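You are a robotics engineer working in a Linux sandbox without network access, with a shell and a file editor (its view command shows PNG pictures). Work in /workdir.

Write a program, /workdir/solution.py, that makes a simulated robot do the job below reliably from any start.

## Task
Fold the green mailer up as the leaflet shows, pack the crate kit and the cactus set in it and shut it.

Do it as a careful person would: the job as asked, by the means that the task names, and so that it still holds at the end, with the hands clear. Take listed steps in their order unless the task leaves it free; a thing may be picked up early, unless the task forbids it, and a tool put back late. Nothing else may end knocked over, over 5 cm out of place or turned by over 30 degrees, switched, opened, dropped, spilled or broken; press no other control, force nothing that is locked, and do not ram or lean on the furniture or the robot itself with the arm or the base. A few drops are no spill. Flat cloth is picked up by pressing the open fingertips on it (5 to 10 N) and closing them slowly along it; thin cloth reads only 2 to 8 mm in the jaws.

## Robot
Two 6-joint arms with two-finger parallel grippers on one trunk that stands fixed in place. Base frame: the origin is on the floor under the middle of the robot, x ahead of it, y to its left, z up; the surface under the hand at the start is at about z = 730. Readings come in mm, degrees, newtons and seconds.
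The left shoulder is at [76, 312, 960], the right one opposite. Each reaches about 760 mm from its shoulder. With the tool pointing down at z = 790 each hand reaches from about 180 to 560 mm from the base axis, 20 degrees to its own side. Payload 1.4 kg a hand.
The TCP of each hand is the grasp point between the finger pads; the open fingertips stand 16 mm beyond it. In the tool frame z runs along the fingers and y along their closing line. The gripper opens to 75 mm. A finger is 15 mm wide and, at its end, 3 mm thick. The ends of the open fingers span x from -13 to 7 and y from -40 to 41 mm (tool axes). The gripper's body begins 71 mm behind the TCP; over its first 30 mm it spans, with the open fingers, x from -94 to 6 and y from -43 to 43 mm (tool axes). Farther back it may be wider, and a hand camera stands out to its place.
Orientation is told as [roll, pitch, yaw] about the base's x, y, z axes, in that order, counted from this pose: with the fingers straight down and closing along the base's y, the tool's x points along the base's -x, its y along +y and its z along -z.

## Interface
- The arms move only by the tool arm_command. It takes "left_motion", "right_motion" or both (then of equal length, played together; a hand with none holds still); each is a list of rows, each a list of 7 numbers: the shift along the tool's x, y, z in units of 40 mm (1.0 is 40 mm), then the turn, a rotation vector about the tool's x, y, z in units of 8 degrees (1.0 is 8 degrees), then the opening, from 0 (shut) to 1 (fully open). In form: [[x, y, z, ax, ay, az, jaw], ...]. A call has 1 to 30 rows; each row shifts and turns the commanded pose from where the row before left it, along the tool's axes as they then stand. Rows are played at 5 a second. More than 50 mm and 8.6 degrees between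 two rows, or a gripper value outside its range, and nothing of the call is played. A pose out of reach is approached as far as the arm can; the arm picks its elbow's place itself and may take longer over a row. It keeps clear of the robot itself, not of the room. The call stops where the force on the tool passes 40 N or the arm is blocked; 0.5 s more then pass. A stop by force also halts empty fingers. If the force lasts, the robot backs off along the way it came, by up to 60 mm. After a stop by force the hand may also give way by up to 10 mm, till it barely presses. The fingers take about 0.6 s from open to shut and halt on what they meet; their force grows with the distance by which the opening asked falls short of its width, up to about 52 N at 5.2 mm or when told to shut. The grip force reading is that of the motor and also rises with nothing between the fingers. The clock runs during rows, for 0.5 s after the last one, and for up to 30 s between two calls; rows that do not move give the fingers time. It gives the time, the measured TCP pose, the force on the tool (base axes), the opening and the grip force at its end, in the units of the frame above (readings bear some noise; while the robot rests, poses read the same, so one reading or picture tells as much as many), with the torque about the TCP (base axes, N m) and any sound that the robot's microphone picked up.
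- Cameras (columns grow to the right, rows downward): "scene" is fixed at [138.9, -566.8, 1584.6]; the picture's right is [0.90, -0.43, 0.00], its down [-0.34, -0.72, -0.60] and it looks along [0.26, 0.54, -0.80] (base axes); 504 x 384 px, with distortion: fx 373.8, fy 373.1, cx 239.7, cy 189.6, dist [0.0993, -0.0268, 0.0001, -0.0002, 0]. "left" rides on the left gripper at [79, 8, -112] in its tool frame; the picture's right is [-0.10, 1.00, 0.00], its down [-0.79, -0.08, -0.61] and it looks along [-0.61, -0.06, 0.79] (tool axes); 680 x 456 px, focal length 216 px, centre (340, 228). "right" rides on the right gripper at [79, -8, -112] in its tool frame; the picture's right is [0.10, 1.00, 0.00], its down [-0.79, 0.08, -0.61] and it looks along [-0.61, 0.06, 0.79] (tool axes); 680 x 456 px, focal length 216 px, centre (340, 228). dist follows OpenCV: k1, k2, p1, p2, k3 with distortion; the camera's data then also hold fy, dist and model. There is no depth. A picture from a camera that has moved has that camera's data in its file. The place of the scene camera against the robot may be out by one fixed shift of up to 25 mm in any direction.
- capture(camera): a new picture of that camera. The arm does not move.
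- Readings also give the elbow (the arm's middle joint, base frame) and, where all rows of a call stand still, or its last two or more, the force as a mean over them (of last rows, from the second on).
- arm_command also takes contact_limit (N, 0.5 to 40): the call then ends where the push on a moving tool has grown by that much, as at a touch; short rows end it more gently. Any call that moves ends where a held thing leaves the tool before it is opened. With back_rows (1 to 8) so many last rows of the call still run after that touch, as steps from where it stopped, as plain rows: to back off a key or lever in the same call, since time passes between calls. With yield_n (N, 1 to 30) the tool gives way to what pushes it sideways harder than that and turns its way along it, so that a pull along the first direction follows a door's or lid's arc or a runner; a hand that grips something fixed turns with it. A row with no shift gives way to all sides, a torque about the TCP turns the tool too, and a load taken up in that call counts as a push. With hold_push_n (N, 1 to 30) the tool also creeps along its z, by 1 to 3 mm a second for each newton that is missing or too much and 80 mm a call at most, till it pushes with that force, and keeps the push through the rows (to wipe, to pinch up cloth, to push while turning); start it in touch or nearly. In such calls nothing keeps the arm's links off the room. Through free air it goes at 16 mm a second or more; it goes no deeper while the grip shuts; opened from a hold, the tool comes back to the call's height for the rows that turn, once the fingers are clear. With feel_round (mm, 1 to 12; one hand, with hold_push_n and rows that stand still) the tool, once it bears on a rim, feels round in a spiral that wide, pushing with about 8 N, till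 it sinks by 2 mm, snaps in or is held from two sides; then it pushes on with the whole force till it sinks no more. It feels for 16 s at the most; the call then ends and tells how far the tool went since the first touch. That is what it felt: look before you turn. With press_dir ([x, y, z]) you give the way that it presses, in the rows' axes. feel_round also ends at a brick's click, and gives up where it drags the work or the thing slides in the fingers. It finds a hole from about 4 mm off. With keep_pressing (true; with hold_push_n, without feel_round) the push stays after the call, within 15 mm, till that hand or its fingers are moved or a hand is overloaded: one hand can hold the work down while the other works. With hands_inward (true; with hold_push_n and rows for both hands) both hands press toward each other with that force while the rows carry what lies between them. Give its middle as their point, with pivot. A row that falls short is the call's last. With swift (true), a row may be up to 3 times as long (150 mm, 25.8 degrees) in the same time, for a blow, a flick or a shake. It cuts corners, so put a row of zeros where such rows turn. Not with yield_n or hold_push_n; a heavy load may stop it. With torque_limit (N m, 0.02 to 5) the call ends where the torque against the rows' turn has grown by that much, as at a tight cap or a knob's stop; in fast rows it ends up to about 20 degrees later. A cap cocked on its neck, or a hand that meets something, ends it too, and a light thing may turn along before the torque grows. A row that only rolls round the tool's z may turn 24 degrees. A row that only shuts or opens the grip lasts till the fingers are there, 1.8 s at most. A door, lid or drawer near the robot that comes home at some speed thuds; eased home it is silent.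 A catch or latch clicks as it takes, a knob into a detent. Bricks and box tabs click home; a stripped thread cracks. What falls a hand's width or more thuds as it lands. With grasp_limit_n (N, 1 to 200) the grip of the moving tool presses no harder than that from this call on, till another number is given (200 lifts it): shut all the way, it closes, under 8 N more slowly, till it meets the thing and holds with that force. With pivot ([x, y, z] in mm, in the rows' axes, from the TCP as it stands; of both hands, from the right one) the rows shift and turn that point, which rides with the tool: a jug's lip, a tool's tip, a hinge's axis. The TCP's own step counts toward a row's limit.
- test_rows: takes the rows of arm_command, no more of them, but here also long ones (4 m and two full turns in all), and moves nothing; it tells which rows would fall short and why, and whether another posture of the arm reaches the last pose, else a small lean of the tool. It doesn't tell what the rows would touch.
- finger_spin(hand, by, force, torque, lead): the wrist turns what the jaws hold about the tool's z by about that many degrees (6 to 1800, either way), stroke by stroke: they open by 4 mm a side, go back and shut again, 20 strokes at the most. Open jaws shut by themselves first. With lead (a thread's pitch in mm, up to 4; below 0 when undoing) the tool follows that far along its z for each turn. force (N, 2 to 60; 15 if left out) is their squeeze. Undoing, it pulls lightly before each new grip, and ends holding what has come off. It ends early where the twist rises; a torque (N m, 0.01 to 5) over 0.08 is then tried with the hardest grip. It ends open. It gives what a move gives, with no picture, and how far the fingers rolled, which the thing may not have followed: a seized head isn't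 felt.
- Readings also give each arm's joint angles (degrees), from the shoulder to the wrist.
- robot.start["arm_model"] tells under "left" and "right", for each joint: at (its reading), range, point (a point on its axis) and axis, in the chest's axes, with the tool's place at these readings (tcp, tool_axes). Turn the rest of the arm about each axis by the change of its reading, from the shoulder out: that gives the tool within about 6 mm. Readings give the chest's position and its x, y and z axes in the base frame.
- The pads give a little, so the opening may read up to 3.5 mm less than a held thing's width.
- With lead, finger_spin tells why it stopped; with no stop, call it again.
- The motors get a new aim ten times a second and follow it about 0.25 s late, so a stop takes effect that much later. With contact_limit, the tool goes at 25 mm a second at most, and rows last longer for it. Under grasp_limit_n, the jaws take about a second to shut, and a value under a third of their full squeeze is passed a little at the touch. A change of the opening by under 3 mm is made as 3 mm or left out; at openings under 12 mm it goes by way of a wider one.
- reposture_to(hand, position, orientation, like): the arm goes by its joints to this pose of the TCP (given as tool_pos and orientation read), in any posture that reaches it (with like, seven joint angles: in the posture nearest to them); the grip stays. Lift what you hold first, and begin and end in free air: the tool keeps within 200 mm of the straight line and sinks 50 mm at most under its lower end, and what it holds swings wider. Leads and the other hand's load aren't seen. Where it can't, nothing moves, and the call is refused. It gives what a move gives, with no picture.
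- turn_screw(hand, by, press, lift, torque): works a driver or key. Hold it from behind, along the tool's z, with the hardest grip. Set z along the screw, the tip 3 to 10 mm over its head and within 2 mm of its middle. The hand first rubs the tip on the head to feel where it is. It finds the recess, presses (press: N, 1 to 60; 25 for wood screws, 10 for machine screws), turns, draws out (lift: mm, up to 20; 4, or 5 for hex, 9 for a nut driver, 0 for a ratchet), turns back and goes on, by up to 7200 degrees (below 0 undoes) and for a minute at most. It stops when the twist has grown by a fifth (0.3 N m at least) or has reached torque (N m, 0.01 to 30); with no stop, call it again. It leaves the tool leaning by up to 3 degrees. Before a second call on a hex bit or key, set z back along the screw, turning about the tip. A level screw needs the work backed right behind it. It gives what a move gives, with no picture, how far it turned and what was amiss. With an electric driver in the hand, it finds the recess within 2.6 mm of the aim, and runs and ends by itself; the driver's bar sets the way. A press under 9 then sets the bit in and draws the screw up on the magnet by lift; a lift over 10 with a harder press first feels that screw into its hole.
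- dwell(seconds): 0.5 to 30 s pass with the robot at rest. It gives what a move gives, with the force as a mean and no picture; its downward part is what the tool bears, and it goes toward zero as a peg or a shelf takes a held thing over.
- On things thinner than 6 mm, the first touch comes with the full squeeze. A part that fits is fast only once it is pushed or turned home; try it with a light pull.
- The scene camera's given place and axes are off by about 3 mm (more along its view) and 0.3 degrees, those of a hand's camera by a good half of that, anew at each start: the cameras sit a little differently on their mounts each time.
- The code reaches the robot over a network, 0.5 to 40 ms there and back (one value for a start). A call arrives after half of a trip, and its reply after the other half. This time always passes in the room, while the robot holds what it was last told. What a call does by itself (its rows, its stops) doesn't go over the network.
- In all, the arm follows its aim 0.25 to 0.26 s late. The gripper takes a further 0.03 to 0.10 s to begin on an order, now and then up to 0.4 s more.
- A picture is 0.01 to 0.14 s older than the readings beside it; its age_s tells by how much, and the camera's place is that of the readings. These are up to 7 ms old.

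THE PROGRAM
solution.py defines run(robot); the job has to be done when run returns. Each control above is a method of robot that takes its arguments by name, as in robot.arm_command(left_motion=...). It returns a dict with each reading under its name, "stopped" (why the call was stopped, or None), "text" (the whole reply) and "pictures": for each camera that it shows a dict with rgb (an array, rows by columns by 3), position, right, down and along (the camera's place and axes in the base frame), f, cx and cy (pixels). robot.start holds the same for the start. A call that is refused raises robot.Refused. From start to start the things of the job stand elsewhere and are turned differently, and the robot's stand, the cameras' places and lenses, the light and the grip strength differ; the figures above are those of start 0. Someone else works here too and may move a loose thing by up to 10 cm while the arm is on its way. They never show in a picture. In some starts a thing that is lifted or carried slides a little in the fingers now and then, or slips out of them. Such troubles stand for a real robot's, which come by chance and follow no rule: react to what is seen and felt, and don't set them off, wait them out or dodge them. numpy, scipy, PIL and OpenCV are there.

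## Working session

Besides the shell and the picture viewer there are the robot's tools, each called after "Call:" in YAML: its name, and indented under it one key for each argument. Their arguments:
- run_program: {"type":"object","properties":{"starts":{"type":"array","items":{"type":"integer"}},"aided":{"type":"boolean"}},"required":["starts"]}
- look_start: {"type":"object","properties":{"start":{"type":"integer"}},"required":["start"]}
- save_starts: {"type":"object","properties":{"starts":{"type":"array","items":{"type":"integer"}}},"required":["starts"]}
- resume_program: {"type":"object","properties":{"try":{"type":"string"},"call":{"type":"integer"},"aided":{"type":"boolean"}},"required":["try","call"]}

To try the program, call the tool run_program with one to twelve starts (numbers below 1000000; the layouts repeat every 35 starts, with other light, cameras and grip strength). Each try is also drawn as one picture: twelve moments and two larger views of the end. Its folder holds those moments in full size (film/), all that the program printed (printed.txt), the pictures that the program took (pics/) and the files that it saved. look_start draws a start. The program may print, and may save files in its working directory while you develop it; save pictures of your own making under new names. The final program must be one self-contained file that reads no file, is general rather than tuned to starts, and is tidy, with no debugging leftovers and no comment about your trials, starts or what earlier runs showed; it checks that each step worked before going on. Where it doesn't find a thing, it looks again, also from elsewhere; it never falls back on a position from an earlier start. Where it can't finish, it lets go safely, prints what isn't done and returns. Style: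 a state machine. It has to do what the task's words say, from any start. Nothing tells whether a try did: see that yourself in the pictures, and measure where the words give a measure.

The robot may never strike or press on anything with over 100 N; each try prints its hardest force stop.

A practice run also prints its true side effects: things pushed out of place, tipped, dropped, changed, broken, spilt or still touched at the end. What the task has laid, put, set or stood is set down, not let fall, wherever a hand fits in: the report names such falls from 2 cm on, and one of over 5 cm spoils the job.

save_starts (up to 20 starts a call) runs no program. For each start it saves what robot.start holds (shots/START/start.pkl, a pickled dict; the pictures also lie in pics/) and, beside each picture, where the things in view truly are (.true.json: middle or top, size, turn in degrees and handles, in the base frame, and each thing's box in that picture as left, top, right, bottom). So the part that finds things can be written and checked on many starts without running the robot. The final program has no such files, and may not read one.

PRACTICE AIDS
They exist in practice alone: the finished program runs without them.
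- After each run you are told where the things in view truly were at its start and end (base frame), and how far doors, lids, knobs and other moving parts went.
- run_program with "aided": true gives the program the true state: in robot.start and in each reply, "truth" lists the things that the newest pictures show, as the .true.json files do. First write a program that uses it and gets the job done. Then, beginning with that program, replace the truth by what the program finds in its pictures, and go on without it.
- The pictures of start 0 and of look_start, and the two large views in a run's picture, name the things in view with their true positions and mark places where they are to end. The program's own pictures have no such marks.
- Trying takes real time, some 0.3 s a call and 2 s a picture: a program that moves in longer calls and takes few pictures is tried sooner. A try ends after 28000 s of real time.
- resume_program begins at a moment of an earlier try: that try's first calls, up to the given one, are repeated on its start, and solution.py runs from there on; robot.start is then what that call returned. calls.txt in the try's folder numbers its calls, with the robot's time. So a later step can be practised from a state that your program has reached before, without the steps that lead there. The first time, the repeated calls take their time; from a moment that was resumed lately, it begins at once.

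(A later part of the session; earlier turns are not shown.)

Call:
run_program:
  starts: [221,223,229,240,241,242,219,212,224,216,244,232]
  aided: true

```text
start 221: the program ran to its end; ended at 1049 s after 487 calls; force stops 0; side effects: none; picture: runs/088_start221/film.png
truly, at the start (base frame, mm): green mailer middle [293.0, 33.0, 731.0], turned -122.0 degrees; crate kit middle [509.0, 171.0, 738.0], turned 69.0 degrees; green mailer inside top [297.0, 31.0, 733.0], turned -122.0 degrees; cactus set middle [426.0, -194.0, 738.0], turned 145.0 degrees; stair tread middle [318.0, -570.0, 772.0], turned -180.0 degrees; stair tread middle [221.0, -570.0, 772.0], turned -180.0 degrees; newel post middle [420.0, -542.0, 769.0], turned 180.0 degrees; pole sleeve middle [470.0, -542.0, 763.0], turned 180.0 degrees; stair tread middle [318.0, -662.0, 772.0], turned -180.0 degrees; stair tread middle [221.0, -662.0, 772.0], turned -180.0 degrees; glazed roof panel middle [68.0, -560.0, 738.0], turned 180.0 degrees; green mailer left front ear middle [281.0, 158.0, 731.0], turned to -0.0 degrees (shut 90.0, open 0.0); green mailer left inner wall middle [385.0, 183.0, 731.0], turned to -0.0 degrees (shut 90.0, open 0.0); tiled stair base middle [470.0, -675.0, 839.0], turned 180.0 degrees; green mailer left wall top middle [369.0, 156.0, 731.0], turned to -0.0 degrees (shut 90.0, open 0.0); green mailer left outer wall middle [352.0, 129.0, 731.0], turned to -0.0 degrees (shut 90.0, open 0.0)
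truly, at the end (base frame, mm): green mailer middle [300.0, -86.0, 731.0], turned -103.0 degrees; crate kit middle [533.0, 196.0, 738.0], turned 120.0 degrees; green mailer inside top [304.0, -87.0, 733.0], turned -103.0 degrees; cactus set middle [531.0, -184.0, 738.0], turned 149.0 degrees; green mailer right lid wing middle [324.0, -187.0, 836.0], turned to 3.4 degrees (shut 90.0, open 0.0); green mailer right wall top middle [283.0, -165.0, 790.0], turned to 81.1 degrees (shut 90.0, open 0.0); stair tread middle [318.0, -570.0, 772.0], turned -180.0 degrees; newel post middle [420.0, -542.0, 769.0], turned 180.0 degrees; stair tread middle [221.0, -570.0, 772.0], turned -180.0 degrees; green mailer right outer wall middle [282.0, -168.0, 761.0], turned to 89.6 degrees (shut 90.0, open 0.0); green mailer right back ear middle [310.0, -171.0, 760.0], turned to 89.4 degrees (shut 90.0, open 0.0); green mailer right inner wall middle [284.0, -161.0, 762.0], turned to 98.1 degrees (shut 90.0, open 0.0); green mailer tuck flap middle [340.0, -95.0, 908.0], turned to -0.2 degrees (shut 90.0, open 0.0); pole sleeve middle [470.0, -542.0, 763.0], turned 180.0 degrees; green mailer lid middle [346.0, -97.0, 836.0], turned to 6.2 degrees (shut 90.0, open 0.0); green mailer back wall middle [349.0, -97.0, 761.0], turned to 88.3 degrees (shut 90.0, open 0.0)
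truly, parts that move: green mailer left front ear turns from 90 (shut) to 0 (open) degrees: -0 at the start, -8.8 to 144.6 on the way, 86 at the end; green mailer left inner wall turns from 90 (shut) to 0 (open) degrees: -0 at the start, -0 to 98.9 on the way, 55.3 at the end; green mailer left wall top turns from 90 (shut) to 0 (open) degrees: -0 at the start, -0 to 96.3 on the way, 29.9 at the end; green mailer left outer wall turns from 90 (shut) to 0 (open) degrees: -0 at the start, -0 to 73.6 on the way, 14.1 at the end; green mailer right inner wall turns from 90 (shut) to 0 (open) degrees: -0 at the start, -0 to 115.7 on the way, 98.1 at the end; green mailer right lid wing turns from 90 (shut) to 0 (open) degrees: 0 at the start, 0 to 18.3 on the way, 3.4 at the end; green mailer left back ear turns from 90 (shut) to 0 (open) degrees: 0 at the start, -8.1 to 155 on the way, 92.3 at the end; green mailer front wall turns from 90 (shut) to 0 (open) degrees: 0 at the start, 0 to 139 on the way, 90.4 at the end

start 223: the program ran to its end; ended at 1343 s after 622 calls; force stops 0; side effects: none; picture: runs/088_start223/film.png
truly, at the start (base frame, mm): green mailer middle [400.0, -78.0, 731.0], turned 134.0 degrees; crate kit middle [519.0, 83.0, 738.0], turned -59.0 degrees; green mailer inside top [397.0, -81.0, 733.0], turned 134.0 degrees; cactus set middle [518.0, -307.0, 738.0], turned 137.0 degrees; stair tread middle [318.0, -670.0, 772.0], turned -180.0 degrees; stair tread middle [221.0, -670.0, 772.0], turned -180.0 degrees; newel post middle [420.0, -642.0, 769.0], turned 180.0 degrees; pole sleeve middle [470.0, -642.0, 763.0], turned 180.0 degrees; stair tread middle [318.0, -762.0, 772.0], turned -180.0 degrees;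 stair tread middle [221.0, -762.0, 772.0], turned -180.0 degrees; glazed roof panel middle [68.0, -660.0, 738.0], turned 180.0 degrees; tiled stair base middle [470.0, -775.0, 839.0], turned 180.0 degrees; green mailer left lid wing middle [354.0, -252.0, 731.0], turned to 0.0 degrees (shut 90.0, open 0.0); green mailer tuck flap middle [237.0, -235.0, 731.0], turned to -0.0 degrees (shut 90.0, open 0.0); stair tread middle [618.0, -664.0, 772.0], turned 0.0 degrees; green mailer lid middle [289.0, -185.0, 731.0], turned to -0.0 degrees (shut 90.0, open 0.0)
truly, at the end (base frame, mm): newel post middle [420.0, -642.0, 769.0], turned 180.0 degrees; stair tread middle [318.0, -670.0, 772.0], turned -180.0 degrees; green mailer right wall top middle [402.0, -73.0, 790.0], turned to 77.6 degrees (shut 90.0, open 0.0); stair tread middle [221.0, -670.0, 772.0], turned -180.0 degrees; green mailer left wall top middle [397.0, 87.0, 790.0], turned to 85.7 degrees (shut 90.0, open 0.0); green mailer right outer wall middle [402.0, -77.0, 761.0], turned to 89.7 degrees (shut 90.0, open 0.0); green mailer right inner wall middle [402.0, -70.0, 763.0], turned to 101.5 degrees (shut 90.0, open 0.0); green mailer left outer wall middle [397.0, 90.0, 761.0], turned to 89.5 degrees (shut 90.0, open 0.0); pole sleeve middle [470.0, -642.0, 763.0], turned 180.0 degrees; green mailer left inner wall middle [397.0, 83.0, 762.0], turned to 93.6 degrees (shut 90.0, open 0.0); green mailer front wall middle [351.0, 5.0, 760.0], turned to 89.1 degrees (shut 90.0, open 0.0); green mailer lid middle [400.0, 7.0, 787.0], turned to 91.5 degrees (shut 90.0, open 0.0); stair tread middle [318.0, -762.0, 772.0], turned -180.0 degrees
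truly, parts that move: green mailer left lid wing turns from 90 (shut) to 0 (open) degrees: 0 at the start, -2.9 to 158.8 on the way, 94.2 at the end; green mailer tuck flap turns from 90 (shut) to 0 (open) degrees: -0 at the start, -0.5 to 133.4 on the way, 88.1 at the end; green mailer lid turns from 90 (shut) to 0 (open) degrees: -0 at the start, -2.2 to 91.5 on the way, 91.5 at the end; green mailer left back ear turns from 90 (shut) to 0 (open) degrees: 0 at the start, -14.1 to 153 on the way, 89.4 at the end; green mailer back wall turns from 90 (shut) to 0 (open) degrees: -0 at the start, -0.3 to 143.5 on the way, 91.3 at the end; green mailer right lid wing turns from 90 (shut) to 0 (open) degrees: 0 at the start, 0 to 160.7 on the way, 96 at the end; green mailer left outer wall turns from 90 (shut) to 0 (open) degrees: -0 at the start, -0 to 90.4 on the way, 89.5 at the end; green mailer left wall top turns from 90 (shut) to 0 (open) degrees: -0 at the start, -0.1 to 99.3 on the way, 85.7 at the end

start 229: the program ran to its end; ended at 742 s after 315 calls; force stops 0; side effects: none; picture: runs/088_start229/film.png
truly, at the start (base frame, mm): green mailer middle [299.0, -12.0, 731.0], turned -99.0 degrees; crate kit middle [488.0, 153.0, 738.0], turned -3.0 degrees; green mailer inside top [303.0, -13.0, 733.0], turned -99.0 degrees; cactus set middle [467.0, -278.0, 738.0], turned 51.0 degrees; newel post middle [420.0, -642.0, 769.0], turned 180.0 degrees; stair tread middle [318.0, -670.0, 772.0], turned -180.0 degrees; stair tread middle [221.0, -670.0, 772.0], turned -180.0 degrees; pole sleeve middle [470.0, -642.0, 763.0], turned 180.0 degrees; stair tread middle [318.0, -762.0, 772.0], turned -180.0 degrees; stair tread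 middle [221.0, -762.0, 772.0], turned -180.0 degrees; tiled stair base middle [470.0, -775.0, 839.0], turned 180.0 degrees; stair tread middle [618.0, -664.0, 772.0], turned 0.0 degrees; green mailer left inner wall middle [328.0, 162.0, 731.0], turned to -0.0 degrees (shut 90.0, open 0.0); green mailer right inner wall middle [270.0, -186.0, 731.0], turned to -0.0 degrees (shut 90.0, open 0.0); stair landing middle [618.0, -769.0, 772.0], turned 0.0 degrees; green mailer left wall top middle [323.0, 131.0, 731.0], turned to -0.0 degrees (shut 90.0, open 0.0)
truly, at the end (base frame, mm): green mailer middle [321.0, 98.0, 731.0], turned -104.0 degrees; crate kit middle [525.0, 182.0, 738.0], turned -59.0 degrees; green mailer inside top [325.0, 97.0, 733.0], turned -104.0 degrees; cactus set middle [471.0, -280.0, 738.0], turned 56.0 degrees; green mailer left inner wall middle [363.0, 269.0, 733.0], turned to 0.7 degrees (shut 90.0, open 0.0); green mailer left lid wing middle [356.0, 185.0, 820.0], turned to -0.5 degrees (shut 90.0, open 0.0); green mailer left wall top middle [356.0, 238.0, 732.0], turned to 0.6 degrees (shut 90.0, open 0.0); green mailer left front ear middle [310.0, 183.0, 761.0], turned to 88.1 degrees (shut 90.0, open 0.0); green mailer left outer wall middle [348.0, 207.0, 732.0], turned to 0.3 degrees (shut 90.0, open 0.0); green mailer tuck flap middle [280.0, 108.0, 867.0], turned to 0.2 degrees (shut 90.0, open 0.0); green mailer left back ear middle [367.0, 167.0, 759.0], turned to 93.6 degrees (shut 90.0, open 0.0); green mailer lid middle [334.0, 94.0, 820.0], turned to 50.0 degrees (shut 90.0, open 0.0); green mailer front wall middle [271.0, 110.0, 760.0], turned to 82.6 degrees (shut 90.0, open 0.0); newel post middle [420.0, -642.0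, 769.0], turned 180.0 degrees; stair tread middle [318.0, -670.0, 772.0], turned -180.0 degrees; stair tread middle [221.0, -670.0, 772.0], turned -180.0 degrees
truly, parts that move: green mailer left inner wall turns from 90 (shut) to 0 (open) degrees: -0 at the start, -0 to 1.2 on the way, 0.7 at the end; green mailer right inner wall turns from 90 (shut) to 0 (open) degrees: -0 at the start, -1.1 to -0 on the way, -0.1 at the end; green mailer left wall top turns from 90 (shut) to 0 (open) degrees: -0 at the start, -0 to 1.9 on the way, 0.6 at the end; green mailer right wall top turns from 90 (shut) to 0 (open) degrees: -0 at the start, -1.5 to -0 on the way, -0 at the end; green mailer right outer wall turns from 90 (shut) to 0 (open) degrees: -0 at the start, -0.6 to 4.6 on the way, 0.4 at the end; green mailer right back ear turns from 90 (shut) to 0 (open) degrees: 0 at the start, -14.7 to 158.7 on the way, 95 at the end; green mailer left front ear turns from 90 (shut) to 0 (open) degrees: -0 at the start, -11 to 148.7 on the way, 88.1 at the end; green mailer left outer wall turns from 90 (shut) to 0 (open) degrees: -0 at the start, -0 to 2.9 on the way, 0.3 at the end

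start 240: the program ran to its end; ended at 1222 s after 578 calls; force stops 0; side effects: none; picture: runs/088_start240/film.png
truly, at the start (base frame, mm): green mailer middle [325.0, 86.0, 731.0], turned -118.0 degrees; crate kit middle [525.0, 231.0, 738.0], turned -117.0 degrees; green mailer inside top [328.0, 84.0, 733.0], turned -118.0 degrees; cactus set middle [413.0, -152.0, 738.0], turned 164.0 degrees; newel post middle [420.0, -542.0, 769.0], turned 180.0 degrees; pole sleeve middle [470.0, -542.0, 763.0], turned 180.0 degrees; stair tread middle [318.0, -570.0, 772.0], turned -180.0 degrees; green mailer left front ear middle [305.0, 210.0, 731.0], turned to -0.0 degrees (shut 90.0, open 0.0); green mailer left wall top middle [393.0, 213.0, 731.0], turned to -0.0 degrees (shut 90.0, open 0.0); green mailer left inner wall middle [408.0, 241.0, 731.0], turned to -0.0 degrees (shut 90.0, open 0.0); green mailer left outer wall middle [378.0, 185.0, 731.0], turned to -0.0 degrees (shut 90.0, open 0.0); stair tread middle [221.0, -570.0, 772.0], turned -180.0 degrees; stair tread middle [318.0, -662.0, 772.0], turned -180.0 degrees; green mailer front wall middle [257.0, 122.0, 731.0], turned to 0.0 degrees (shut 90.0, open 0.0); green mailer left back ear middle [439.0, 139.0, 731.0], turned to 0.0 degrees (shut 90.0, open 0.0); tiled stair base middle [470.0, -675.0, 839.0], turned 180.0 degrees
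truly, at the end (base frame, mm): stair tread middle [318.0, -570.0, 772.0], turned -180.0 degrees; stair tread middle [221.0, -570.0, 772.0], turned -180.0 degrees; newel post middle [420.0, -542.0, 769.0], turned 180.0 degrees; stair tread middle [318.0, -662.0, 772.0], turned -180.0 degrees; stair tread middle [221.0, -662.0, 772.0], turned -180.0 degrees; green mailer right wall top middle [384.0, -80.0, 790.0], turned to 78.9 degrees (shut 90.0, open 0.0); green mailer left wall top middle [389.0, 80.0, 790.0], turned to 86.5 degrees (shut 90.0, open 0.0); green mailer right outer wall middle [383.0, -84.0, 761.0], turned to 89.6 degrees (shut 90.0, open 0.0); green mailer left outer wall middle [389.0, 83.0, 761.0], turned to 89.5 degrees (shut 90.0, open 0.0); green mailer right inner wall middle [384.0, -77.0, 763.0], turned to 100.3 degrees (shut 90.0, open 0.0); green mailer left inner wall middle [389.0, 76.0, 762.0], turned to 92.8 degrees (shut 90.0, open 0.0); tiled stair base middle [470.0, -675.0, 839.0], turned 180.0 degrees; green mailer front wall middle [338.0, 1.0, 760.0], turned to 89.1 degrees (shut 90.0, open 0.0); green mailer lid middle [387.0, 0.0, 787.0], turned to 91.5 degrees (shut 90.0, open 0.0)
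truly, parts that move: green mailer left front ear turns from 90 (shut) to 0 (open) degrees: -0 at the start, -7.2 to 148.1 on the way, 89.4 at the end; green mailer left wall top turns from 90 (shut) to 0 (open) degrees: -0 at the start, -0.1 to 98.9 on the way, 86.5 at the end; green mailer left inner wall turns from 90 (shut) to 0 (open) degrees: -0 at the start, -0 to 107.1 on the way, 92.8 at the end; green mailer left outer wall turns from 90 (shut) to 0 (open) degrees: -0 at the start, -0.1 to 90.4 on the way, 89.5 at the end; green mailer front wall turns from 90 (shut) to 0 (open) degrees: 0 at the start, 0 to 138.2 on the way, 89.1 at the end; green mailer left back ear turns from 90 (shut) to 0 (open) degrees: 0 at the start, -10.4 to 164.8 on the way, 89.4 at the end; green mailer right inner wall turns from 90 (shut) to 0 (open) degrees: -0 at the start, -0.1 to 114.5 on the way, 100.3 at the end; green mailer back wall turns from 90 (shut) to 0 (open) degrees: -0 at the start, -0.6 to 142.8 on the way, 91.3 at the end

start 241: the program ran to its end; ended at 1282 s after 604 calls; force stops 0; side effects: none; picture: runs/088_start241/film.png
truly, at the start (base frame, mm): green mailer middle [473.0, 62.0, 731.0], turned -75.0 degrees; crate kit middle [626.0, 297.0, 738.0], turned 90.0 degrees; green mailer inside top [477.0, 63.0, 733.0], turned -75.0 degrees; cactus set middle [695.0, -102.0, 738.0], turned 46.0 degrees; stair tread middle [371.0, -520.0, 772.0], turned -180.0 degrees; stair tread middle [468.0, -520.0, 772.0], turned -180.0 degrees; stair tread middle [371.0, -612.0, 772.0], turned -180.0 degrees; glazed roof panel middle [218.0, -510.0, 738.0], turned 180.0 degrees; stair tread middle [468.0, -612.0, 772.0], turned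 -180.0 degrees; newel post middle [570.0, -492.0, 769.0], turned 180.0 degrees; pole sleeve middle [620.0, -492.0, 763.0], turned 180.0 degrees; tiled stair base middle [620.0, -625.0, 839.0], turned 180.0 degrees; green mailer left inner wall middle [427.0, 233.0, 731.0], turned to -0.0 degrees (shut 90.0, open 0.0); green mailer left wall top middle [436.0, 202.0, 731.0], turned to -0.0 degrees (shut 90.0, open 0.0)
truly, at the end (base frame, mm): glazed roof panel middle [218.0, -510.0, 738.0], turned 180.0 degrees; stair tread middle [371.0, -520.0, 772.0], turned -180.0 degrees; stair tread middle [468.0, -520.0, 772.0], turned -180.0 degrees; stair tread middle [371.0, -612.0, 772.0], turned -180.0 degrees; green mailer right wall top middle [367.0, -80.0, 790.0], turned to 82.0 degrees (shut 90.0, open 0.0); green mailer left wall top middle [363.0, 81.0, 790.0], turned to 81.2 degrees (shut 90.0, open 0.0); green mailer right outer wall middle [367.0, -83.0, 761.0], turned to 89.6 degrees (shut 90.0, open 0.0); stair tread middle [468.0, -612.0, 772.0], turned -180.0 degrees; green mailer right inner wall middle [367.0, -76.0, 762.0], turned to 97.2 degrees (shut 90.0, open 0.0); newel post middle [570.0, -492.0, 769.0], turned 180.0 degrees; green mailer left outer wall middle [363.0, 84.0, 761.0], turned to 89.6 degrees (shut 90.0, open 0.0); green mailer left inner wall middle [363.0, 77.0, 762.0], turned to 98.0 degrees (shut 90.0, open 0.0); pole sleeve middle [620.0, -492.0, 763.0], turned 180.0 degrees; green mailer lid middle [365.0, 0.0, 788.0], turned to 91.0 degrees (shut 90.0, open 0.0); green mailer front wall middle [316.0, -1.0, 760.0], turned to 89.1 degrees (shut 90.0, open 0.0); green mailer back wall middle [413.0, 2.0, 761.0], turned to 91.3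 degrees (shut 90.0, open 0.0)
truly, parts that move: green mailer left inner wall turns from 90 (shut) to 0 (open) degrees: -0 at the start, -0.1 to 117.5 on the way, 98 at the end; green mailer left wall top turns from 90 (shut) to 0 (open) degrees: -0 at the start, -0 to 98.2 on the way, 81.2 at the end; green mailer left front ear turns from 90 (shut) to 0 (open) degrees: -0 at the start, -9.7 to 143 on the way, 89.4 at the end; green mailer left outer wall turns from 90 (shut) to 0 (open) degrees: -0 at the start, -0 to 90.4 on the way, 89.6 at the end; green mailer left back ear turns from 90 (shut) to 0 (open) degrees: 0 at the start, -16.1 to 161 on the way, 89.4 at the end; green mailer back wall turns from 90 (shut) to 0 (open) degrees: -0 at the start, -0.3 to 144.2 on the way, 91.3 at the end; green mailer left lid wing turns from 90 (shut) to 0 (open) degrees: 0 at the start, -3 to 156.5 on the way, 93.3 at the end; green mailer front wall turns from 90 (shut) to 0 (open) degrees: 0 at the start, 0 to 139.4 on the way, 89.1 at the end

start 242: the program ran to its end; ended at 1189 s after 576 calls; force stops 0; side effects: none; picture: runs/088_start242/film.png
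truly, at the start (base frame, mm): green mailer middle [409.0, -1.0, 731.0], turned -105.0 degrees; crate kit middle [604.0, 239.0, 738.0], turned -54.0 degrees; green mailer inside top [412.0, -2.0, 733.0], turned -105.0 degrees; cactus set middle [657.0, -204.0, 738.0], turned -27.0 degrees; green mailer right front ear middle [310.0, -80.0, 731.0], turned to -0.0 degrees (shut 90.0, open 0.0); green mailer right inner wall middle [364.0, -172.0, 731.0], turned to -0.0 degrees (shut 90.0, open 0.0); green mailer right wall top middle [372.0, -141.0, 731.0], turned to -0.0 degrees (shut 90.0, open 0.0); green mailer right outer wall middle [380.0, -110.0, 731.0], turned to -0.0 degrees (shut 90.0, open 0.0); green mailer right back ear middle [457.0, -118.0, 731.0], turned to 0.0 degrees (shut 90.0, open 0.0); green mailer front wall middle [334.0, 18.0, 731.0], turned to 0.0 degrees (shut 90.0, open 0.0); green mailer back wall middle [484.0, -20.0, 731.0], turned to -0.0 degrees (shut 90.0, open 0.0); green mailer right lid wing middle [534.0, -129.0, 731.0], turned to 0.0 degrees (shut 90.0, open 0.0); green mailer left front ear middle [360.0, 116.0, 731.0], turned to -0.0 degrees (shut 90.0, open 0.0); green mailer lid middle [557.0, -39.0, 731.0], turned to -0.0 degrees (shut 90.0, open 0.0); green mailer left outer wall middle [437.0, 108.0, 731.0], turned to -0.0 degrees (shut 90.0, open 0.0); green mailer left back ear middle [507.0, 78.0, 731.0], turned to 0.0 degrees (shut 90.0, open 0.0)
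truly, at the end (base frame, mm): stair tread middle [321.0, -570.0, 772.0], turned -180.0 degrees; glazed roof panel middle [168.0, -560.0, 738.0], turned 180.0 degrees; stair tread middle [418.0, -570.0, 772.0], turned -180.0 degrees; stair tread middle [321.0, -662.0, 772.0], turned -180.0 degrees; green mailer right wall top middle [392.0, -91.0, 790.0], turned to 82.1 degrees (shut 90.0, open 0.0); green mailer right outer wall middle [392.0, -94.0, 761.0], turned to 89.6 degrees (shut 90.0, open 0.0); green mailer right inner wall middle [392.0, -87.0, 762.0], turned to 97.2 degrees (shut 90.0, open 0.0); green mailer left wall top middle [399.0, 69.0, 790.0], turned to 82.6 degrees (shut 90.0, open 0.0); stair tread middle [418.0, -662.0, 772.0], turned -180.0 degrees; green mailer right lid wing middle [394.0, -82.0, 766.0], turned to 93.4 degrees (shut 90.0, open 0.0); green mailer left outer wall middle [400.0, 72.0, 761.0], turned to 89.6 degrees (shut 90.0, open 0.0); green mailer left inner wall middle [399.0, 65.0, 762.0], turned to 96.6 degrees (shut 90.0, open 0.0); green mailer front wall middle [347.0, -9.0, 760.0], turned to 89.1 degrees (shut 90.0, open 0.0); green mailer lid middle [396.0, -11.0, 787.0], turned to 91.5 degrees (shut 90.0, open 0.0)
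truly, parts that move: green mailer right front ear turns from 90 (shut) to 0 (open) degrees: -0 at the start, -10.4 to 149.4 on the way, 89.4 at the end; green mailer right inner wall turns from 90 (shut) to 0 (open) degrees: -0 at the start, -0 to 118.1 on the way, 97.2 at the end; green mailer right wall top turns from 90 (shut) to 0 (open) degrees: -0 at the start, -0 to 97.3 on the way, 82.1 at the end; green mailer right outer wall turns from 90 (shut) to 0 (open) degrees: -0 at the start, -0.3 to 90.4 on the way, 89.6 at the end; green mailer right back ear turns from 90 (shut) to 0 (open) degrees: 0 at the start, -16.9 to 153 on the way, 89.4 at the end; green mailer front wall turns from 90 (shut) to 0 (open) degrees: 0 at the start, 0 to 139.8 on the way, 89.1 at the end; green mailer back wall turns from 90 (shut) to 0 (open) degrees: -0 at the start, -0.9 to 143.8 on the way, 91.3 at the end; green mailer right lid wing turns from 90 (shut) to 0 (open) degrees: 0 at the start, 0 to 156.7 on the way, 93.4 at the end

start 219: the program ran to its end; ended at 1625 s after 911 calls; force stops 0; side effects: none; picture: runs/088_start219/film.png
truly, at the start (base frame, mm): green mailer middle [449.0, -135.0, 731.0], turned -58.0 degrees; crate kit middle [593.0, 117.0, 738.0], turned -174.0 degrees; green mailer inside top [453.0, -132.0, 733.0], turned -58.0 degrees; cactus set middle [641.0, -234.0, 738.0], turned -157.0 degrees; green mailer front wall middle [384.0, -175.0, 731.0], turned to 0.0 degrees (shut 90.0, open 0.0); green mailer right front ear middle [438.0, -260.0, 731.0], turned to -0.0 degrees (shut 90.0, open 0.0); green mailer left front ear middle [332.0, -89.0, 731.0], turned to -0.0 degrees (shut 90.0, open 0.0); green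 mailer right outer wall middle [509.0, -230.0, 731.0], turned to -0.0 degrees (shut 90.0, open 0.0); green mailer right wall top middle [526.0, -258.0, 731.0], turned to -0.0 degrees (shut 90.0, open 0.0); green mailer left outer wall middle [390.0, -39.0, 731.0], turned to -0.0 degrees (shut 90.0, open 0.0); green mailer right inner wall middle [542.0, -285.0, 731.0], turned to -0.0 degrees (shut 90.0, open 0.0); green mailer left wall top middle [373.0, -11.0, 731.0], turned to -0.0 degrees (shut 90.0, open 0.0); green mailer back wall middle [515.0, -94.0, 731.0], turned to -0.0 degrees (shut 90.0, open 0.0); green mailer right back ear middle [567.0, -180.0, 731.0], turned to 0.0 degrees (shut 90.0, open 0.0); green mailer left inner wall middle [357.0, 15.0, 731.0], turned to -0.0 degrees (shut 90.0, open 0.0); green mailer left back ear middle [461.0, -9.0, 731.0], turned to 0.0 degrees (shut 90.0, open 0.0)
truly, at the end (base frame, mm): cactus set middle [641.0, -234.0, 738.0], turned -157.0 degrees; stair tread middle [321.0, -670.0, 772.0], turned -180.0 degrees; green mailer left wall top middle [407.0, 88.0, 790.0], turned to 82.7 degrees (shut 90.0, open 0.0); green mailer right wall top middle [401.0, -73.0, 790.0], turned to 78.5 degrees (shut 90.0, open 0.0); glazed roof panel middle [168.0, -660.0, 738.0], turned 180.0 degrees; green mailer left outer wall middle [407.0, 91.0, 761.0], turned to 89.6 degrees (shut 90.0, open 0.0); green mailer right outer wall middle [401.0, -76.0, 761.0], turned to 89.6 degrees (shut 90.0, open 0.0); green mailer left inner wall middle [407.0, 84.0, 762.0], turned to 96.5 degrees (shut 90.0, open 0.0); stair tread middle [418.0, -670.0, 772.0], turned -180.0 degrees; green mailer right inner wall middle [401.0, -69.0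, 763.0], turned to 100.6 degrees (shut 90.0, open 0.0); newel post middle [520.0, -642.0, 769.0], turned 180.0 degrees; green mailer front wall middle [355.0, 9.0, 760.0], turned to 89.1 degrees (shut 90.0, open 0.0); green mailer lid middle [404.0, 7.0, 788.0], turned to 91.0 degrees (shut 90.0, open 0.0); stair tread middle [321.0, -762.0, 772.0], turned -180.0 degrees; stair tread middle [418.0, -762.0, 772.0], turned -180.0 degrees; green mailer back wall middle [452.0, 6.0, 761.0], turned to 91.3 degrees (shut 90.0, open 0.0)
truly, parts that move: green mailer front wall turns from 90 (shut) to 0 (open) degrees: 0 at the start, 0 to 140.5 on the way, 89.1 at the end; green mailer right front ear turns from 90 (shut) to 0 (open) degrees: -0 at the start, -12.1 to 145.6 on the way, 89.4 at the end; green mailer left front ear turns from 90 (shut) to 0 (open) degrees: -0 at the start, -12.1 to 149.6 on the way, 89.4 at the end; green mailer right outer wall turns from 90 (shut) to 0 (open) degrees: -0 at the start, -5.5 to 90.4 on the way, 89.6 at the end; green mailer right wall top turns from 90 (shut) to 0 (open) degrees: -0 at the start, -0.2 to 94.9 on the way, 78.5 at the end; green mailer left outer wall turns from 90 (shut) to 0 (open) degrees: -0 at the start, -0 to 90.4 on the way, 89.6 at the end; green mailer right inner wall turns from 90 (shut) to 0 (open) degrees: -0 at the start, -0.3 to 116.4 on the way, 100.6 at the end; green mailer left wall top turns from 90 (shut) to 0 (open) degrees: -0 at the start, -0 to 98.9 on the way, 82.7 at the end

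start 212: the program ran to its end; ended at 1219 s after 588 calls; force stops 0; side effects: none; picture: runs/088_start212/film.png
truly, at the start (base frame, mm): green mailer middle [443.0, 26.0, 731.0], turned -115.0 degrees; crate kit middle [622.0, 243.0, 738.0], turned 77.0 degrees; green mailer inside top [446.0, 24.0, 733.0], turned -115.0 degrees; cactus set middle [684.0, -174.0, 738.0], turned -35.0 degrees; glazed roof panel middle [218.0, -560.0, 738.0], turned 180.0 degrees; stair tread middle [371.0, -570.0, 772.0], turned -180.0 degrees; stair tread middle [468.0, -570.0, 772.0], turned -180.0 degrees; stair tread middle [371.0, -662.0, 772.0], turned -180.0 degrees; stair tread middle [468.0, -662.0, 772.0], turned -180.0 degrees; newel post middle [570.0, -542.0, 769.0], turned 180.0 degrees; green mailer right inner wall middle [367.0, -133.0, 731.0], turned to -0.0 degrees (shut 90.0, open 0.0); pole sleeve middle [620.0, -542.0, 763.0], turned 180.0 degrees; green mailer right wall top middle [381.0, -105.0, 731.0], turned to -0.0 degrees (shut 90.0, open 0.0)
truly, at the end (base frame, mm): glazed roof panel middle [218.0, -560.0, 738.0], turned 180.0 degrees; stair tread middle [371.0, -570.0, 772.0], turned -180.0 degrees; stair tread middle [468.0, -570.0, 772.0], turned -180.0 degrees; green mailer right wall top middle [380.0, -88.0, 790.0], turned to 82.1 degrees (shut 90.0, open 0.0); green mailer right outer wall middle [379.0, -92.0, 761.0], turned to 89.6 degrees (shut 90.0, open 0.0); stair tread middle [371.0, -662.0, 772.0], turned -180.0 degrees; green mailer right inner wall middle [380.0, -85.0, 762.0], turned to 97.1 degrees (shut 90.0, open 0.0); green mailer left wall top middle [398.0, 71.0, 790.0], turned to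 79.9 degrees (shut 90.0, open 0.0); newel post middle [570.0, -542.0, 769.0], turned 180.0 degrees; green mailer left outer wall middle [399.0, 74.0, 761.0], turned to 89.6 degrees (shut 90.0, open 0.0); green mailer left inner wall middle [398.0, 67.0, 763.0], turned to 99.2 degrees (shut 90.0, open 0.0); stair tread middle [468.0, -662.0, 772.0], turned -180.0 degrees; green mailer lid middle [389.0, -9.0, 787.0], turned to 91.5 degrees (shut 90.0, open 0.0); pole sleeve middle [620.0, -542.0, 763.0], turned 180.0 degrees; green mailer front wall middle [341.0, -3.0, 760.0], turned to 89.1 degrees (shut 90.0, open 0.0); green mailer tuck flap middle [344.0, -3.0, 759.0], turned to 88.1 degrees (shut 90.0, open 0.0)
truly, parts that move: green mailer right inner wall turns from 90 (shut) to 0 (open) degrees: -0 at the start, -0 to 110.1 on the way, 97.1 at the end; green mailer right wall top turns from 90 (shut) to 0 (open) degrees: -0 at the start, -0 to 96 on the way, 82.1 at the end; green mailer left front ear turns from 90 (shut) to 0 (open) degrees: -0 at the start, -10.4 to 148 on the way, 89.4 at the end; green mailer left inner wall turns from 90 (shut) to 0 (open) degrees: -0 at the start, -0 to 113.8 on the way, 99.2 at the end; green mailer left wall top turns from 90 (shut) to 0 (open) degrees: -0 at the start, -0 to 98.3 on the way, 79.9 at the end; green mailer right outer wall turns from 90 (shut) to 0 (open) degrees: -0 at the start, -0.3 to 90.4 on the way, 89.6 at the end; green mailer left outer wall turns from 90 (shut) to 0 (open) degrees: -0 at the start, -0 to 90.4 on the way, 89.6 at the end; green mailer front wall turns from 90 (shut) to 0 (open) degrees: 0 at the start, 0 to 139.8 on the way, 89.1 at the end

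start 224: the program ran to its end; ended at 499 s after 221 calls; force stops 0; side effects: mailer flap is still touched; picture: runs/088_start224/film.png
truly, at the start (base frame, mm): green mailer middle [493.0, -40.0, 731.0], turned 68.0 degrees; crate kit middle [666.0, 205.0, 738.0], turned -74.0 degrees; green mailer inside top [489.0, -39.0, 733.0], turned 68.0 degrees; cactus set middle [659.0, -141.0, 738.0], turned 91.0 degrees; green mailer right lid wing middle [387.0, 104.0, 731.0], turned to 0.0 degrees (shut 90.0, open 0.0); green mailer tuck flap middle [284.0, 46.0, 731.0], turned to -0.0 degrees (shut 90.0, open 0.0); green mailer left lid wing middle [316.0, -67.0, 731.0], turned to 0.0 degrees (shut 90.0, open 0.0); green mailer right back ear middle [461.0, 82.0, 731.0], turned to 0.0 degrees (shut 90.0, open 0.0); green mailer left back ear middle [384.0, -104.0, 731.0], turned to 0.0 degrees (shut 90.0, open 0.0); green mailer lid middle [351.0, 18.0, 731.0], turned to -0.0 degrees (shut 90.0, open 0.0); green mailer left wall top middle [438.0, -174.0, 731.0], turned to -0.0 degrees (shut 90.0, open 0.0); green mailer left inner wall middle [426.0, -203.0, 731.0], turned to -0.0 degrees (shut 90.0, open 0.0); green mailer left outer wall middle [450.0, -144.0, 731.0], turned to -0.0 degrees (shut 90.0, open 0.0); green mailer back wall middle [421.0, -10.0, 731.0], turned to -0.0 degrees (shut 90.0, open 0.0); green mailer right wall top middle [548.0, 94.0, 731.0], turned to -0.0 degrees (shut 90.0, open 0.0); green mailer right inner wall middle [560.0, 123.0, 731.0], turned to -0.0 degrees (shut 90.0, open 0.0)
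truly, at the end (base frame, mm): green mailer middle [217.0, -18.0, 89.0], turned -87.0 degrees; crate kit middle [666.0, 205.0, 738.0], turned -74.0 degrees; green mailer inside top [214.0, -18.0, 92.0], turned -87.0 degrees; cactus set middle [655.0, -156.0, 738.0], turned 98.0 degrees; glazed roof panel middle [218.0, -610.0, 738.0], turned 180.0 degrees; stair tread middle [371.0, -620.0, 772.0], turned -180.0 degrees; stair tread middle [468.0, -620.0, 772.0], turned -180.0 degrees; stair tread middle [371.0, -712.0, 772.0], turned -180.0 degrees; stair tread middle [468.0, -712.0, 772.0], turned -180.0 degrees; pole sleeve middle [620.0, -592.0, 763.0], turned 180.0 degrees
truly, parts that move: green mailer right lid wing turns from 90 (shut) to 0 (open) degrees: 0 at the start, 0 to 0.4 on the way, 0.4 at the end; green mailer tuck flap turns from 90 (shut) to 0 (open) degrees: -0 at the start, -0.6 to -0 on the way, -0.6 at the end; green mailer left lid wing turns from 90 (shut) to 0 (open) degrees: 0 at the start, 0 to 0.2 on the way, 0.2 at the end; green mailer right back ear turns from 90 (shut) to 0 (open) degrees: 0 at the start, 0 to 0.4 on the way, 0.4 at the end; green mailer left back ear turns from 90 (shut) to 0 (open) degrees: 0 at the start, 0 to 0.4 on the way, 0.4 at the end; green mailer lid turns from 90 (shut) to 0 (open) degrees: -0 at the start, -1.9 to 0.2 on the way, -1.4 at the end; green mailer left wall top turns from 90 (shut) to 0 (open) degrees: -0 at the start, -3.1 to 0.1 on the way, -0.1 at the end; green mailer left inner wall turns from 90 (shut) to 0 (open) degrees: -0 at the start, -3.4 to -0 on the way, -0.5 at the end

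start 216: the program ran to its end; ended at 1292 s after 627 calls; force stops 0; side effects: none; picture: runs/088_start216/film.png
truly, at the start (base frame, mm): green mailer middle [443.0, -99.0, 731.0], turned -96.0 degrees; crate kit middle [440.0, 183.0, 738.0], turned -35.0 degrees; green mailer inside top [447.0, -99.0, 733.0], turned -96.0 degrees; cactus set middle [578.0, -343.0, 738.0], turned -81.0 degrees; glazed roof panel middle [168.0, -660.0, 738.0], turned 180.0 degrees; stair tread middle [321.0, -670.0, 772.0], turned -180.0 degrees; stair tread middle [418.0, -670.0, 772.0], turned -180.0 degrees; stair tread middle [321.0, -762.0, 772.0], turned -180.0 degrees; newel post middle [520.0, -642.0, 769.0], turned 180.0 degrees; green mailer right inner wall middle [424.0, -274.0, 731.0], turned to -0.0 degrees (shut 90.0, open 0.0); stair tread middle [418.0, -762.0, 772.0], turned -180.0 degrees; green mailer right wall top middle [428.0, -243.0, 731.0], turned to -0.0 degrees (shut 90.0, open 0.0); green mailer right front ear middle [357.0, -191.0, 731.0], turned to -0.0 degrees (shut 90.0, open 0.0); pole sleeve middle [570.0, -642.0, 763.0], turned 180.0 degrees; green mailer right outer wall middle [431.0, -211.0, 731.0], turned to -0.0 degrees (shut 90.0, open 0.0)
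truly, at the end (base frame, mm): stair tread middle [321.0, -670.0, 772.0], turned -180.0 degrees; green mailer right wall top middle [387.0, -86.0, 790.0], turned to 78.3 degrees (shut 90.0, open 0.0); glazed roof panel middle [168.0, -660.0, 738.0], turned 180.0 degrees; green mailer left wall top middle [393.0, 74.0, 790.0], turned to 83.9 degrees (shut 90.0, open 0.0); green mailer right outer wall middle [387.0, -89.0, 761.0], turned to 89.6 degrees (shut 90.0, open 0.0); green mailer left outer wall middle [393.0, 78.0, 761.0], turned to 89.5 degrees (shut 90.0, open 0.0); green mailer right inner wall middle [388.0, -82.0, 763.0], turned to 100.8 degrees (shut 90.0, open 0.0); green mailer left inner wall middle [393.0, 70.0, 762.0], turned to 95.4 degrees (shut 90.0, open 0.0); stair tread middle [418.0, -670.0, 772.0], turned -180.0 degrees; green mailer front wall middle [341.0, -4.0, 760.0], turned to 89.1 degrees (shut 90.0, open 0.0); green mailer lid middle [390.0, -6.0, 787.0], turned to 91.5 degrees (shut 90.0, open 0.0); stair tread middle [321.0, -762.0, 772.0], turned -180.0 degrees; pole sleeve middle [570.0, -642.0, 763.0], turned 180.0 degrees; stair tread middle [418.0, -762.0, 772.0], turned -180.0 degrees
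truly, parts that move: green mailer right inner wall turns from 90 (shut) to 0 (open) degrees: -0 at the start, -0 to 115.8 on the way, 100.8 at the end; green mailer right wall top turns from 90 (shut) to 0 (open) degrees: -0 at the start, -0 to 93.9 on the way, 78.3 at the end; green mailer right front ear turns from 90 (shut) to 0 (open) degrees: -0 at the start, -10.7 to 145.1 on the way, 89.4 at the end; green mailer right outer wall turns from 90 (shut) to 0 (open) degrees: -0 at the start, -0.6 to 90.4 on the way, 89.6 at the end; green mailer right back ear turns from 90 (shut) to 0 (open) degrees: 0 at the start, -20.1 to 156.2 on the way, 89.4 at the end; green mailer front wall turns from 90 (shut) to 0 (open) degrees: 0 at the start, 0 to 139.9 on the way, 89.1 at the end; green mailer right lid wing turns from 90 (shut) to 0 (open) degrees: 0 at the start, 0 to 157.1 on the way, 93.5 at the end; green mailer left inner wall turns from 90 (shut) to 0 (open) degrees: -0 at the start, -0.1 to 111.8 on the way, 95.4 at the end

start 244: the program ran to its end; ended at 1246 s after 601 calls; force stops 0; side effects: none; picture: runs/088_start244/film.png
truly, at the start (base frame, mm): green mailer middle [372.0, 53.0, 731.0], turned -61.0 degrees; crate kit middle [451.0, 270.0, 738.0], turned -177.0 degrees; green mailer inside top [376.0, 55.0, 733.0], turned -61.0 degrees; cactus set middle [582.0, -120.0, 738.0], turned -104.0 degrees; green mailer left lid wing middle [460.0, 209.0, 731.0], turned to 0.0 degrees (shut 90.0, open 0.0); green mailer left back ear middle [389.0, 178.0, 731.0], turned to 0.0 degrees (shut 90.0, open 0.0); newel post middle [470.0, -592.0, 769.0], turned 180.0 degrees; stair tread middle [368.0, -620.0, 772.0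], turned -180.0 degrees; green mailer left inner wall middle [286.0, 206.0, 731.0], turned to -0.0 degrees (shut 90.0, open 0.0); green mailer left wall top middle [301.0, 179.0, 731.0], turned to -0.0 degrees (shut 90.0, open 0.0); green mailer left outer wall middle [317.0, 151.0, 731.0], turned to 0.0 degrees (shut 90.0, open 0.0); stair tread middle [271.0, -620.0, 772.0], turned -180.0 degrees; green mailer lid middle [506.0, 128.0, 731.0], turned to -0.0 degrees (shut 90.0, open 0.0); green mailer back wall middle [440.0, 91.0, 731.0], turned to -0.0 degrees (shut 90.0, open 0.0); green mailer tuck flap middle [569.0, 163.0, 731.0], turned to -0.0 degrees (shut 90.0, open 0.0); green mailer left front ear middle [256.0, 103.0, 731.0], turned to -0.0 degrees (shut 90.0, open 0.0)
truly, at the end (base frame, mm): stair tread middle [271.0, -620.0, 772.0], turned -180.0 degrees; stair tread middle [368.0, -620.0, 772.0], turned -180.0 degrees; newel post middle [470.0, -592.0, 769.0], turned 180.0 degrees; green mailer right wall top middle [406.0, -89.0, 790.0], turned to 84.2 degrees (shut 90.0, open 0.0); glazed roof panel middle [118.0, -610.0, 738.0], turned 180.0 degrees; green mailer right outer wall middle [405.0, -93.0, 761.0], turned to 89.5 degrees (shut 90.0, open 0.0); green mailer right inner wall middle [406.0, -86.0, 762.0], turned to 95.0 degrees (shut 90.0, open 0.0); green mailer left wall top middle [413.0, 71.0, 790.0], turned to 84.7 degrees (shut 90.0, open 0.0); green mailer left outer wall middle [413.0, 74.0, 761.0], turned to 89.5 degrees (shut 90.0, open 0.0); green mailer left inner wall middle [413.0, 67.0, 762.0], turned to 94.6 degrees (shut 90.0, open 0.0); stair tread middle [271.0, -712.0, 772.0], turned -180.0 degrees; stair tread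 middle [368.0, -712.0, 772.0], turned -180.0 degrees; green mailer front wall middle [360.0, -7.0, 760.0], turned to 89.1 degrees (shut 90.0, open 0.0); green mailer lid middle [410.0, -9.0, 787.0], turned to 91.2 degrees (shut 90.0, open 0.0)
truly, parts that move: green mailer left lid wing turns from 90 (shut) to 0 (open) degrees: 0 at the start, -2.6 to 154 on the way, 91.9 at the end; green mailer left back ear turns from 90 (shut) to 0 (open) degrees: 0 at the start, -19.1 to 163 on the way, 89.5 at the end; green mailer left inner wall turns from 90 (shut) to 0 (open) degrees: -0 at the start, -0 to 114 on the way, 94.6 at the end; green mailer left wall top turns from 90 (shut) to 0 (open) degrees: -0 at the start, -0 to 98.3 on the way, 84.7 at the end; green mailer left outer wall turns from 90 (shut) to 0 (open) degrees: 0 at the start, 0 to 90.4 on the way, 89.5 at the end; green mailer lid turns from 90 (shut) to 0 (open) degrees: -0 at the start, -1.5 to 91.5 on the way, 91.2 at the end; green mailer back wall turns from 90 (shut) to 0 (open) degrees: -0 at the start, -0.6 to 144.9 on the way, 91.3 at the end; green mailer tuck flap turns from 90 (shut) to 0 (open) degrees: -0 at the start, -0.5 to 135.7 on the way, 88.3 at the end

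start 232: the program ran to its end; ended at 1332 s after 628 calls; force stops 0; side effects: none; picture: runs/088_start232/film.png
truly, at the start (base frame, mm): green mailer middle [345.0, -1.0, 731.0], turned -64.0 degrees; crate kit middle [581.0, 203.0, 738.0], turned -126.0 degrees; green mailer inside top [348.0, 1.0, 733.0], turned -64.0 degrees; cactus set middle [460.0, -235.0, 738.0], turned -122.0 degrees; stair tread middle [271.0, -620.0, 772.0], turned -180.0 degrees; stair tread middle [368.0, -620.0, 772.0], turned -180.0 degrees; glazed roof panel middle [118.0, -610.0, 738.0], turned 180.0 degrees; stair tread middle [271.0, -712.0, 772.0], turned -180.0 degrees; stair tread middle [368.0, -712.0, 772.0], turned -180.0 degrees; pole sleeve middle [520.0, -592.0, 763.0], turned 180.0 degrees; green mailer left inner wall middle [268.0, 158.0, 731.0], turned to -0.0 degrees (shut 90.0, open 0.0); green mailer left wall top middle [281.0, 129.0, 731.0], turned to -0.0 degrees (shut 90.0, open 0.0); green mailer left back ear middle [369.0, 123.0, 731.0], turned to 0.0 degrees (shut 90.0, open 0.0); green mailer left lid wing middle [442.0, 150.0, 731.0], turned to 0.0 degrees (shut 90.0, open 0.0); green mailer left outer wall middle [296.0, 100.0, 731.0], turned to -0.0 degrees (shut 90.0, open 0.0); tiled stair base middle [520.0, -725.0, 839.0], turned 180.0 degrees
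truly, at the end (base frame, mm): green mailer middle [439.0, 4.0, 731.0], turned -102.0 degrees; crate kit middle [441.0, 4.0, 741.0], turned 74.0 degrees; cactus set middle [439.0, 6.0, 758.0], turned -16.0 degrees; stair tread middle [271.0, -620.0, 772.0], turned -180.0 degrees; stair tread middle [368.0, -620.0, 772.0], turned -180.0 degrees; glazed roof panel middle [118.0, -610.0, 738.0], turned 180.0 degrees; green mailer left wall top middle [455.0, 82.0, 790.0], turned to 88.5 degrees (shut 90.0, open 0.0); green mailer left lid wing middle [450.0, 74.0, 800.0], turned to 92.8 degrees (shut 90.0, open 0.0); green mailer left outer wall middle [456.0, 85.0, 761.0], turned to 89.5 degrees (shut 90.0, open 0.0); stair tread middle [271.0, -712.0, 772.0], turned -180.0 degrees; green mailer left inner wall middle [454.0, 78.0, 762.0], turned to 90.8 degrees (shut 90.0, open 0.0); green mailer right wall top middle [423.0, -75.0, 790.0], turned to 78.9 degrees (shut 90.0, open 0.0); green mailer tuck flap middle [389.0, 14.0, 833.0], turned to 64.0 degrees (shut 90.0, open 0.0); green mailer right lid wing middle [422.0, -66.0, 800.0], turned to 92.6 degrees (shut 90.0, open 0.0); stair tread middle [368.0, -712.0, 772.0], turned -180.0 degrees; green mailer right outer wall middle [422.0, -78.0, 761.0], turned to 89.6 degrees (shut 90.0, open 0.0)
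truly, parts that move: green mailer left inner wall turns from 90 (shut) to 0 (open) degrees: -0 at the start, -0 to 108 on the way, 90.8 at the end; green mailer left wall top turns from 90 (shut) to 0 (open) degrees: -0 at the start, -0 to 98.7 on the way, 88.5 at the end; green mailer left back ear turns from 90 (shut) to 0 (open) degrees: 0 at the start, -12.1 to 155.8 on the way, 89.4 at the end; green mailer left lid wing turns from 90 (shut) to 0 (open) degrees: 0 at the start, -3 to 155.7 on the way, 92.8 at the end; green mailer left outer wall turns from 90 (shut) to 0 (open) degrees: -0 at the start, -0 to 90.4 on the way, 89.5 at the end; green mailer right front ear turns from 90 (shut) to 0 (open) degrees: -0 at the start, -9.9 to 144.7 on the way, 89.4 at the end; green mailer right inner wall turns from 90 (shut) to 0 (open) degrees: -0 at the start, -0.4 to 119 on the way, 100.3 at the end; green mailer right wall top turns from 90 (shut) to 0 (open) degrees: -0 at the start, -0.3 to 90.2 on the way, 78.9 at the end
```

```bash
cd /workdir && for s in 221 223 229 240 241 242 219 212 224 216 244 232; do echo == $s; grep -E "FORCE|MISHAP|RETRY|GAVE|EXC|CK end" runs/088_start$s/log.txt | cut -c1-200; tail -1 runs/088_start$s/printed.txt | cut -c1-200; done
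```

```text
== 221
FORCE 
MISHAP the fingers missed the lid ['fold_back', 'raise_back', 'check_grip']
CK r150 RETRY the fingers missed the lid call 150 t 300 04:38 cpu 21
MISHAP the left tab is not in its slot ['roll_side']
CK r396 RETRY the left tab is not in its slot call 396 t 891 05:01 cpu 64
MISHAP the left tab is not in its slot ['roll_side']
CK r440 RETRY the left tab is not in its slot call 440 t 964 05:04 cpu 70
MISHAP the left tab is not in its slot ['roll_side']
CK r470 RETRY the left tab is not in its slot call 470 t 1022 05:07 cpu 80
MISHAP the fingers missed the front wall ['shift_to', 'take_wall', 'check_grip']
CK r487 RETRY the fingers missed the front wall call 487 t 1048 05:07 cpu 85
GAVE UP roll the left side
== 223
FORCE S
CK end END call 622 t 1342 05:14 cpu 89
== 229
FORCE L
CK r271 RETRY the card does not stay folded call 271 t 629 04:51 cpu 80
MISHAP the fingers missed the front wall ['shift_to', 'take_wall', 'check_grip']
CK r282 RETRY the fingers missed the front wall call 282 t 676 04:52 cpu 80
MISHAP the fingers missed the front wall ['shift_to', 'take_wall', 'check_grip']
CK r297 RETRY the fingers missed the front wall call 297 t 712 04:53 cpu 96
MISHAP a pose is out of reach ['shift_to', 'take_wall', 'settle']
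CK r315 RETRY a pose is out of reach call 315 t 741 04:53 cpu 104
GAVE UP raise the right side
== 240
FORCE H
MISHAP forced ['shut_lid', 'stop']
CK r553 RETRY forced call 553 t 1160 05:10 cpu 80
CK end END call 578 t 1221 05:12 cpu 85
== 241
FORCE 
CK r581 RETRY the card does not stay folded call 581 t 1217 05:11 cpu 80
CK end END call 604 t 1281 05:12 cpu 82
== 242
FORCE L
MISHAP the right tab is not in its slot ['roll_side']
CK r281 RETRY the right tab is not in its slot call 281 t 639 04:52 cpu 52
CK end END call 576 t 1188 05:11 cpu 83
== 219
FORCE S
MISHAP the cactus set cannot be picked up ['stow', 'take']
CK r500 RETRY the cactus set cannot be picked up call 500 t 995 05:03 cpu 87
MISHAP the right hand cannot reach [ 572. -243.  850.] ['stow', 'take', 'seek']
CK r558 RETRY the right hand cannot reach [ 572. -243.  850.] call 558 t 1068 05:05 cpu 102
MISHAP the cactus set cannot be picked up ['stow', 'take']
CK r652 RETRY the cactus set cannot be picked up call 652 t 1190 05:09 cpu 129
MISHAP the right hand cannot reach [ 573. -242.  850.] ['stow', 'take', 'seek']
CK r680 RETRY the right hand cannot reach [ 573. -242.  850.] call 680 t 1223 05:10 cpu 135
MISHAP the right hand cannot reach [ 573. -242.  850.] ['stow', 'take', 'seek']
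CK r732 RETRY the right hand cannot reach [ 573. -242.  850.] call 732 t 1288 05:11 cpu 148
GAVE UP pack the cactus set
MISHAP a move was cut short: stopped in row 4 (right hand): the arm was blocked; the commanded pose is now the measured one ['shut_lid']
CK r887 RETRY a move was cut short: stopped in row 4 (right hand): the arm was blocked; the commanded pose is now the measured one call 887 t 1564 05:21 cpu 157
CK end END call 911 t 1624 05:22 cpu 162
== 212
FORCE H
MISHAP forced ['shut_lid', 'stop']
CK r564 RETRY forced call 564 t 1158 05:09 cpu 68
CK end END call 588 t 1218 05:10 cpu 73
== 224
FORCE 
MISHAP the blank is not where it was slid to ['<lambda>', 'bring', 'overlook']
CK r182 RETRY the blank is not where it was slid to call 182 t 443 04:41 cpu 50
MISHAP the mailer is not in sight ['survey', 'look_around']
CK r195 RETRY the mailer is not in sight call 195 t 461 04:41 cpu 54
MISHAP the mailer is not in sight ['survey', 'look_around']
CK r208 RETRY the mailer is not in sight call 208 t 480 04:42 cpu 58
MISHAP the mailer is not in sight ['survey', 'look_around']
CK r221 RETRY the mailer is not in sight call 221 t 498 04:43 cpu 61
GAVE UP slide the blank into place
== 216
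FORCE LH
MISHAP the right tab is not in its slot ['roll_side']
CK r321 RETRY the right tab is not in its slot call 321 t 711 04:53 cpu 46
MISHAP forced ['shut_lid', 'stop']
CK r600 RETRY forced call 600 t 1228 05:12 cpu 75
CK end END call 627 t 1291 05:13 cpu 79
== 244
FORCE 
CK end END call 601 t 1245 05:12 cpu 79
== 232
FORCE 
MISHAP a move was cut short: stopped in row 4 (right hand): the arm was blocked (hand on something outside); the commanded pose is now the measured one ['shut_lid']
CK r555 RETRY a move was cut short: stopped in row 4 (right hand): the arm was blocked (hand on something outside); the commanded pose is now the measured one call 555 t 1145 05:08 cpu 75
CK r580 RETRY the card does not stay folded call 580 t 1206 05:10 cpu 80
CK r604 RETRY the card does not stay folded call 604 t 1268 05:12 cpu 83
CK r628 RETRY the card does not stay folded call 628 t 1331 05:14 cpu 85
GAVE UP shut the lid
```

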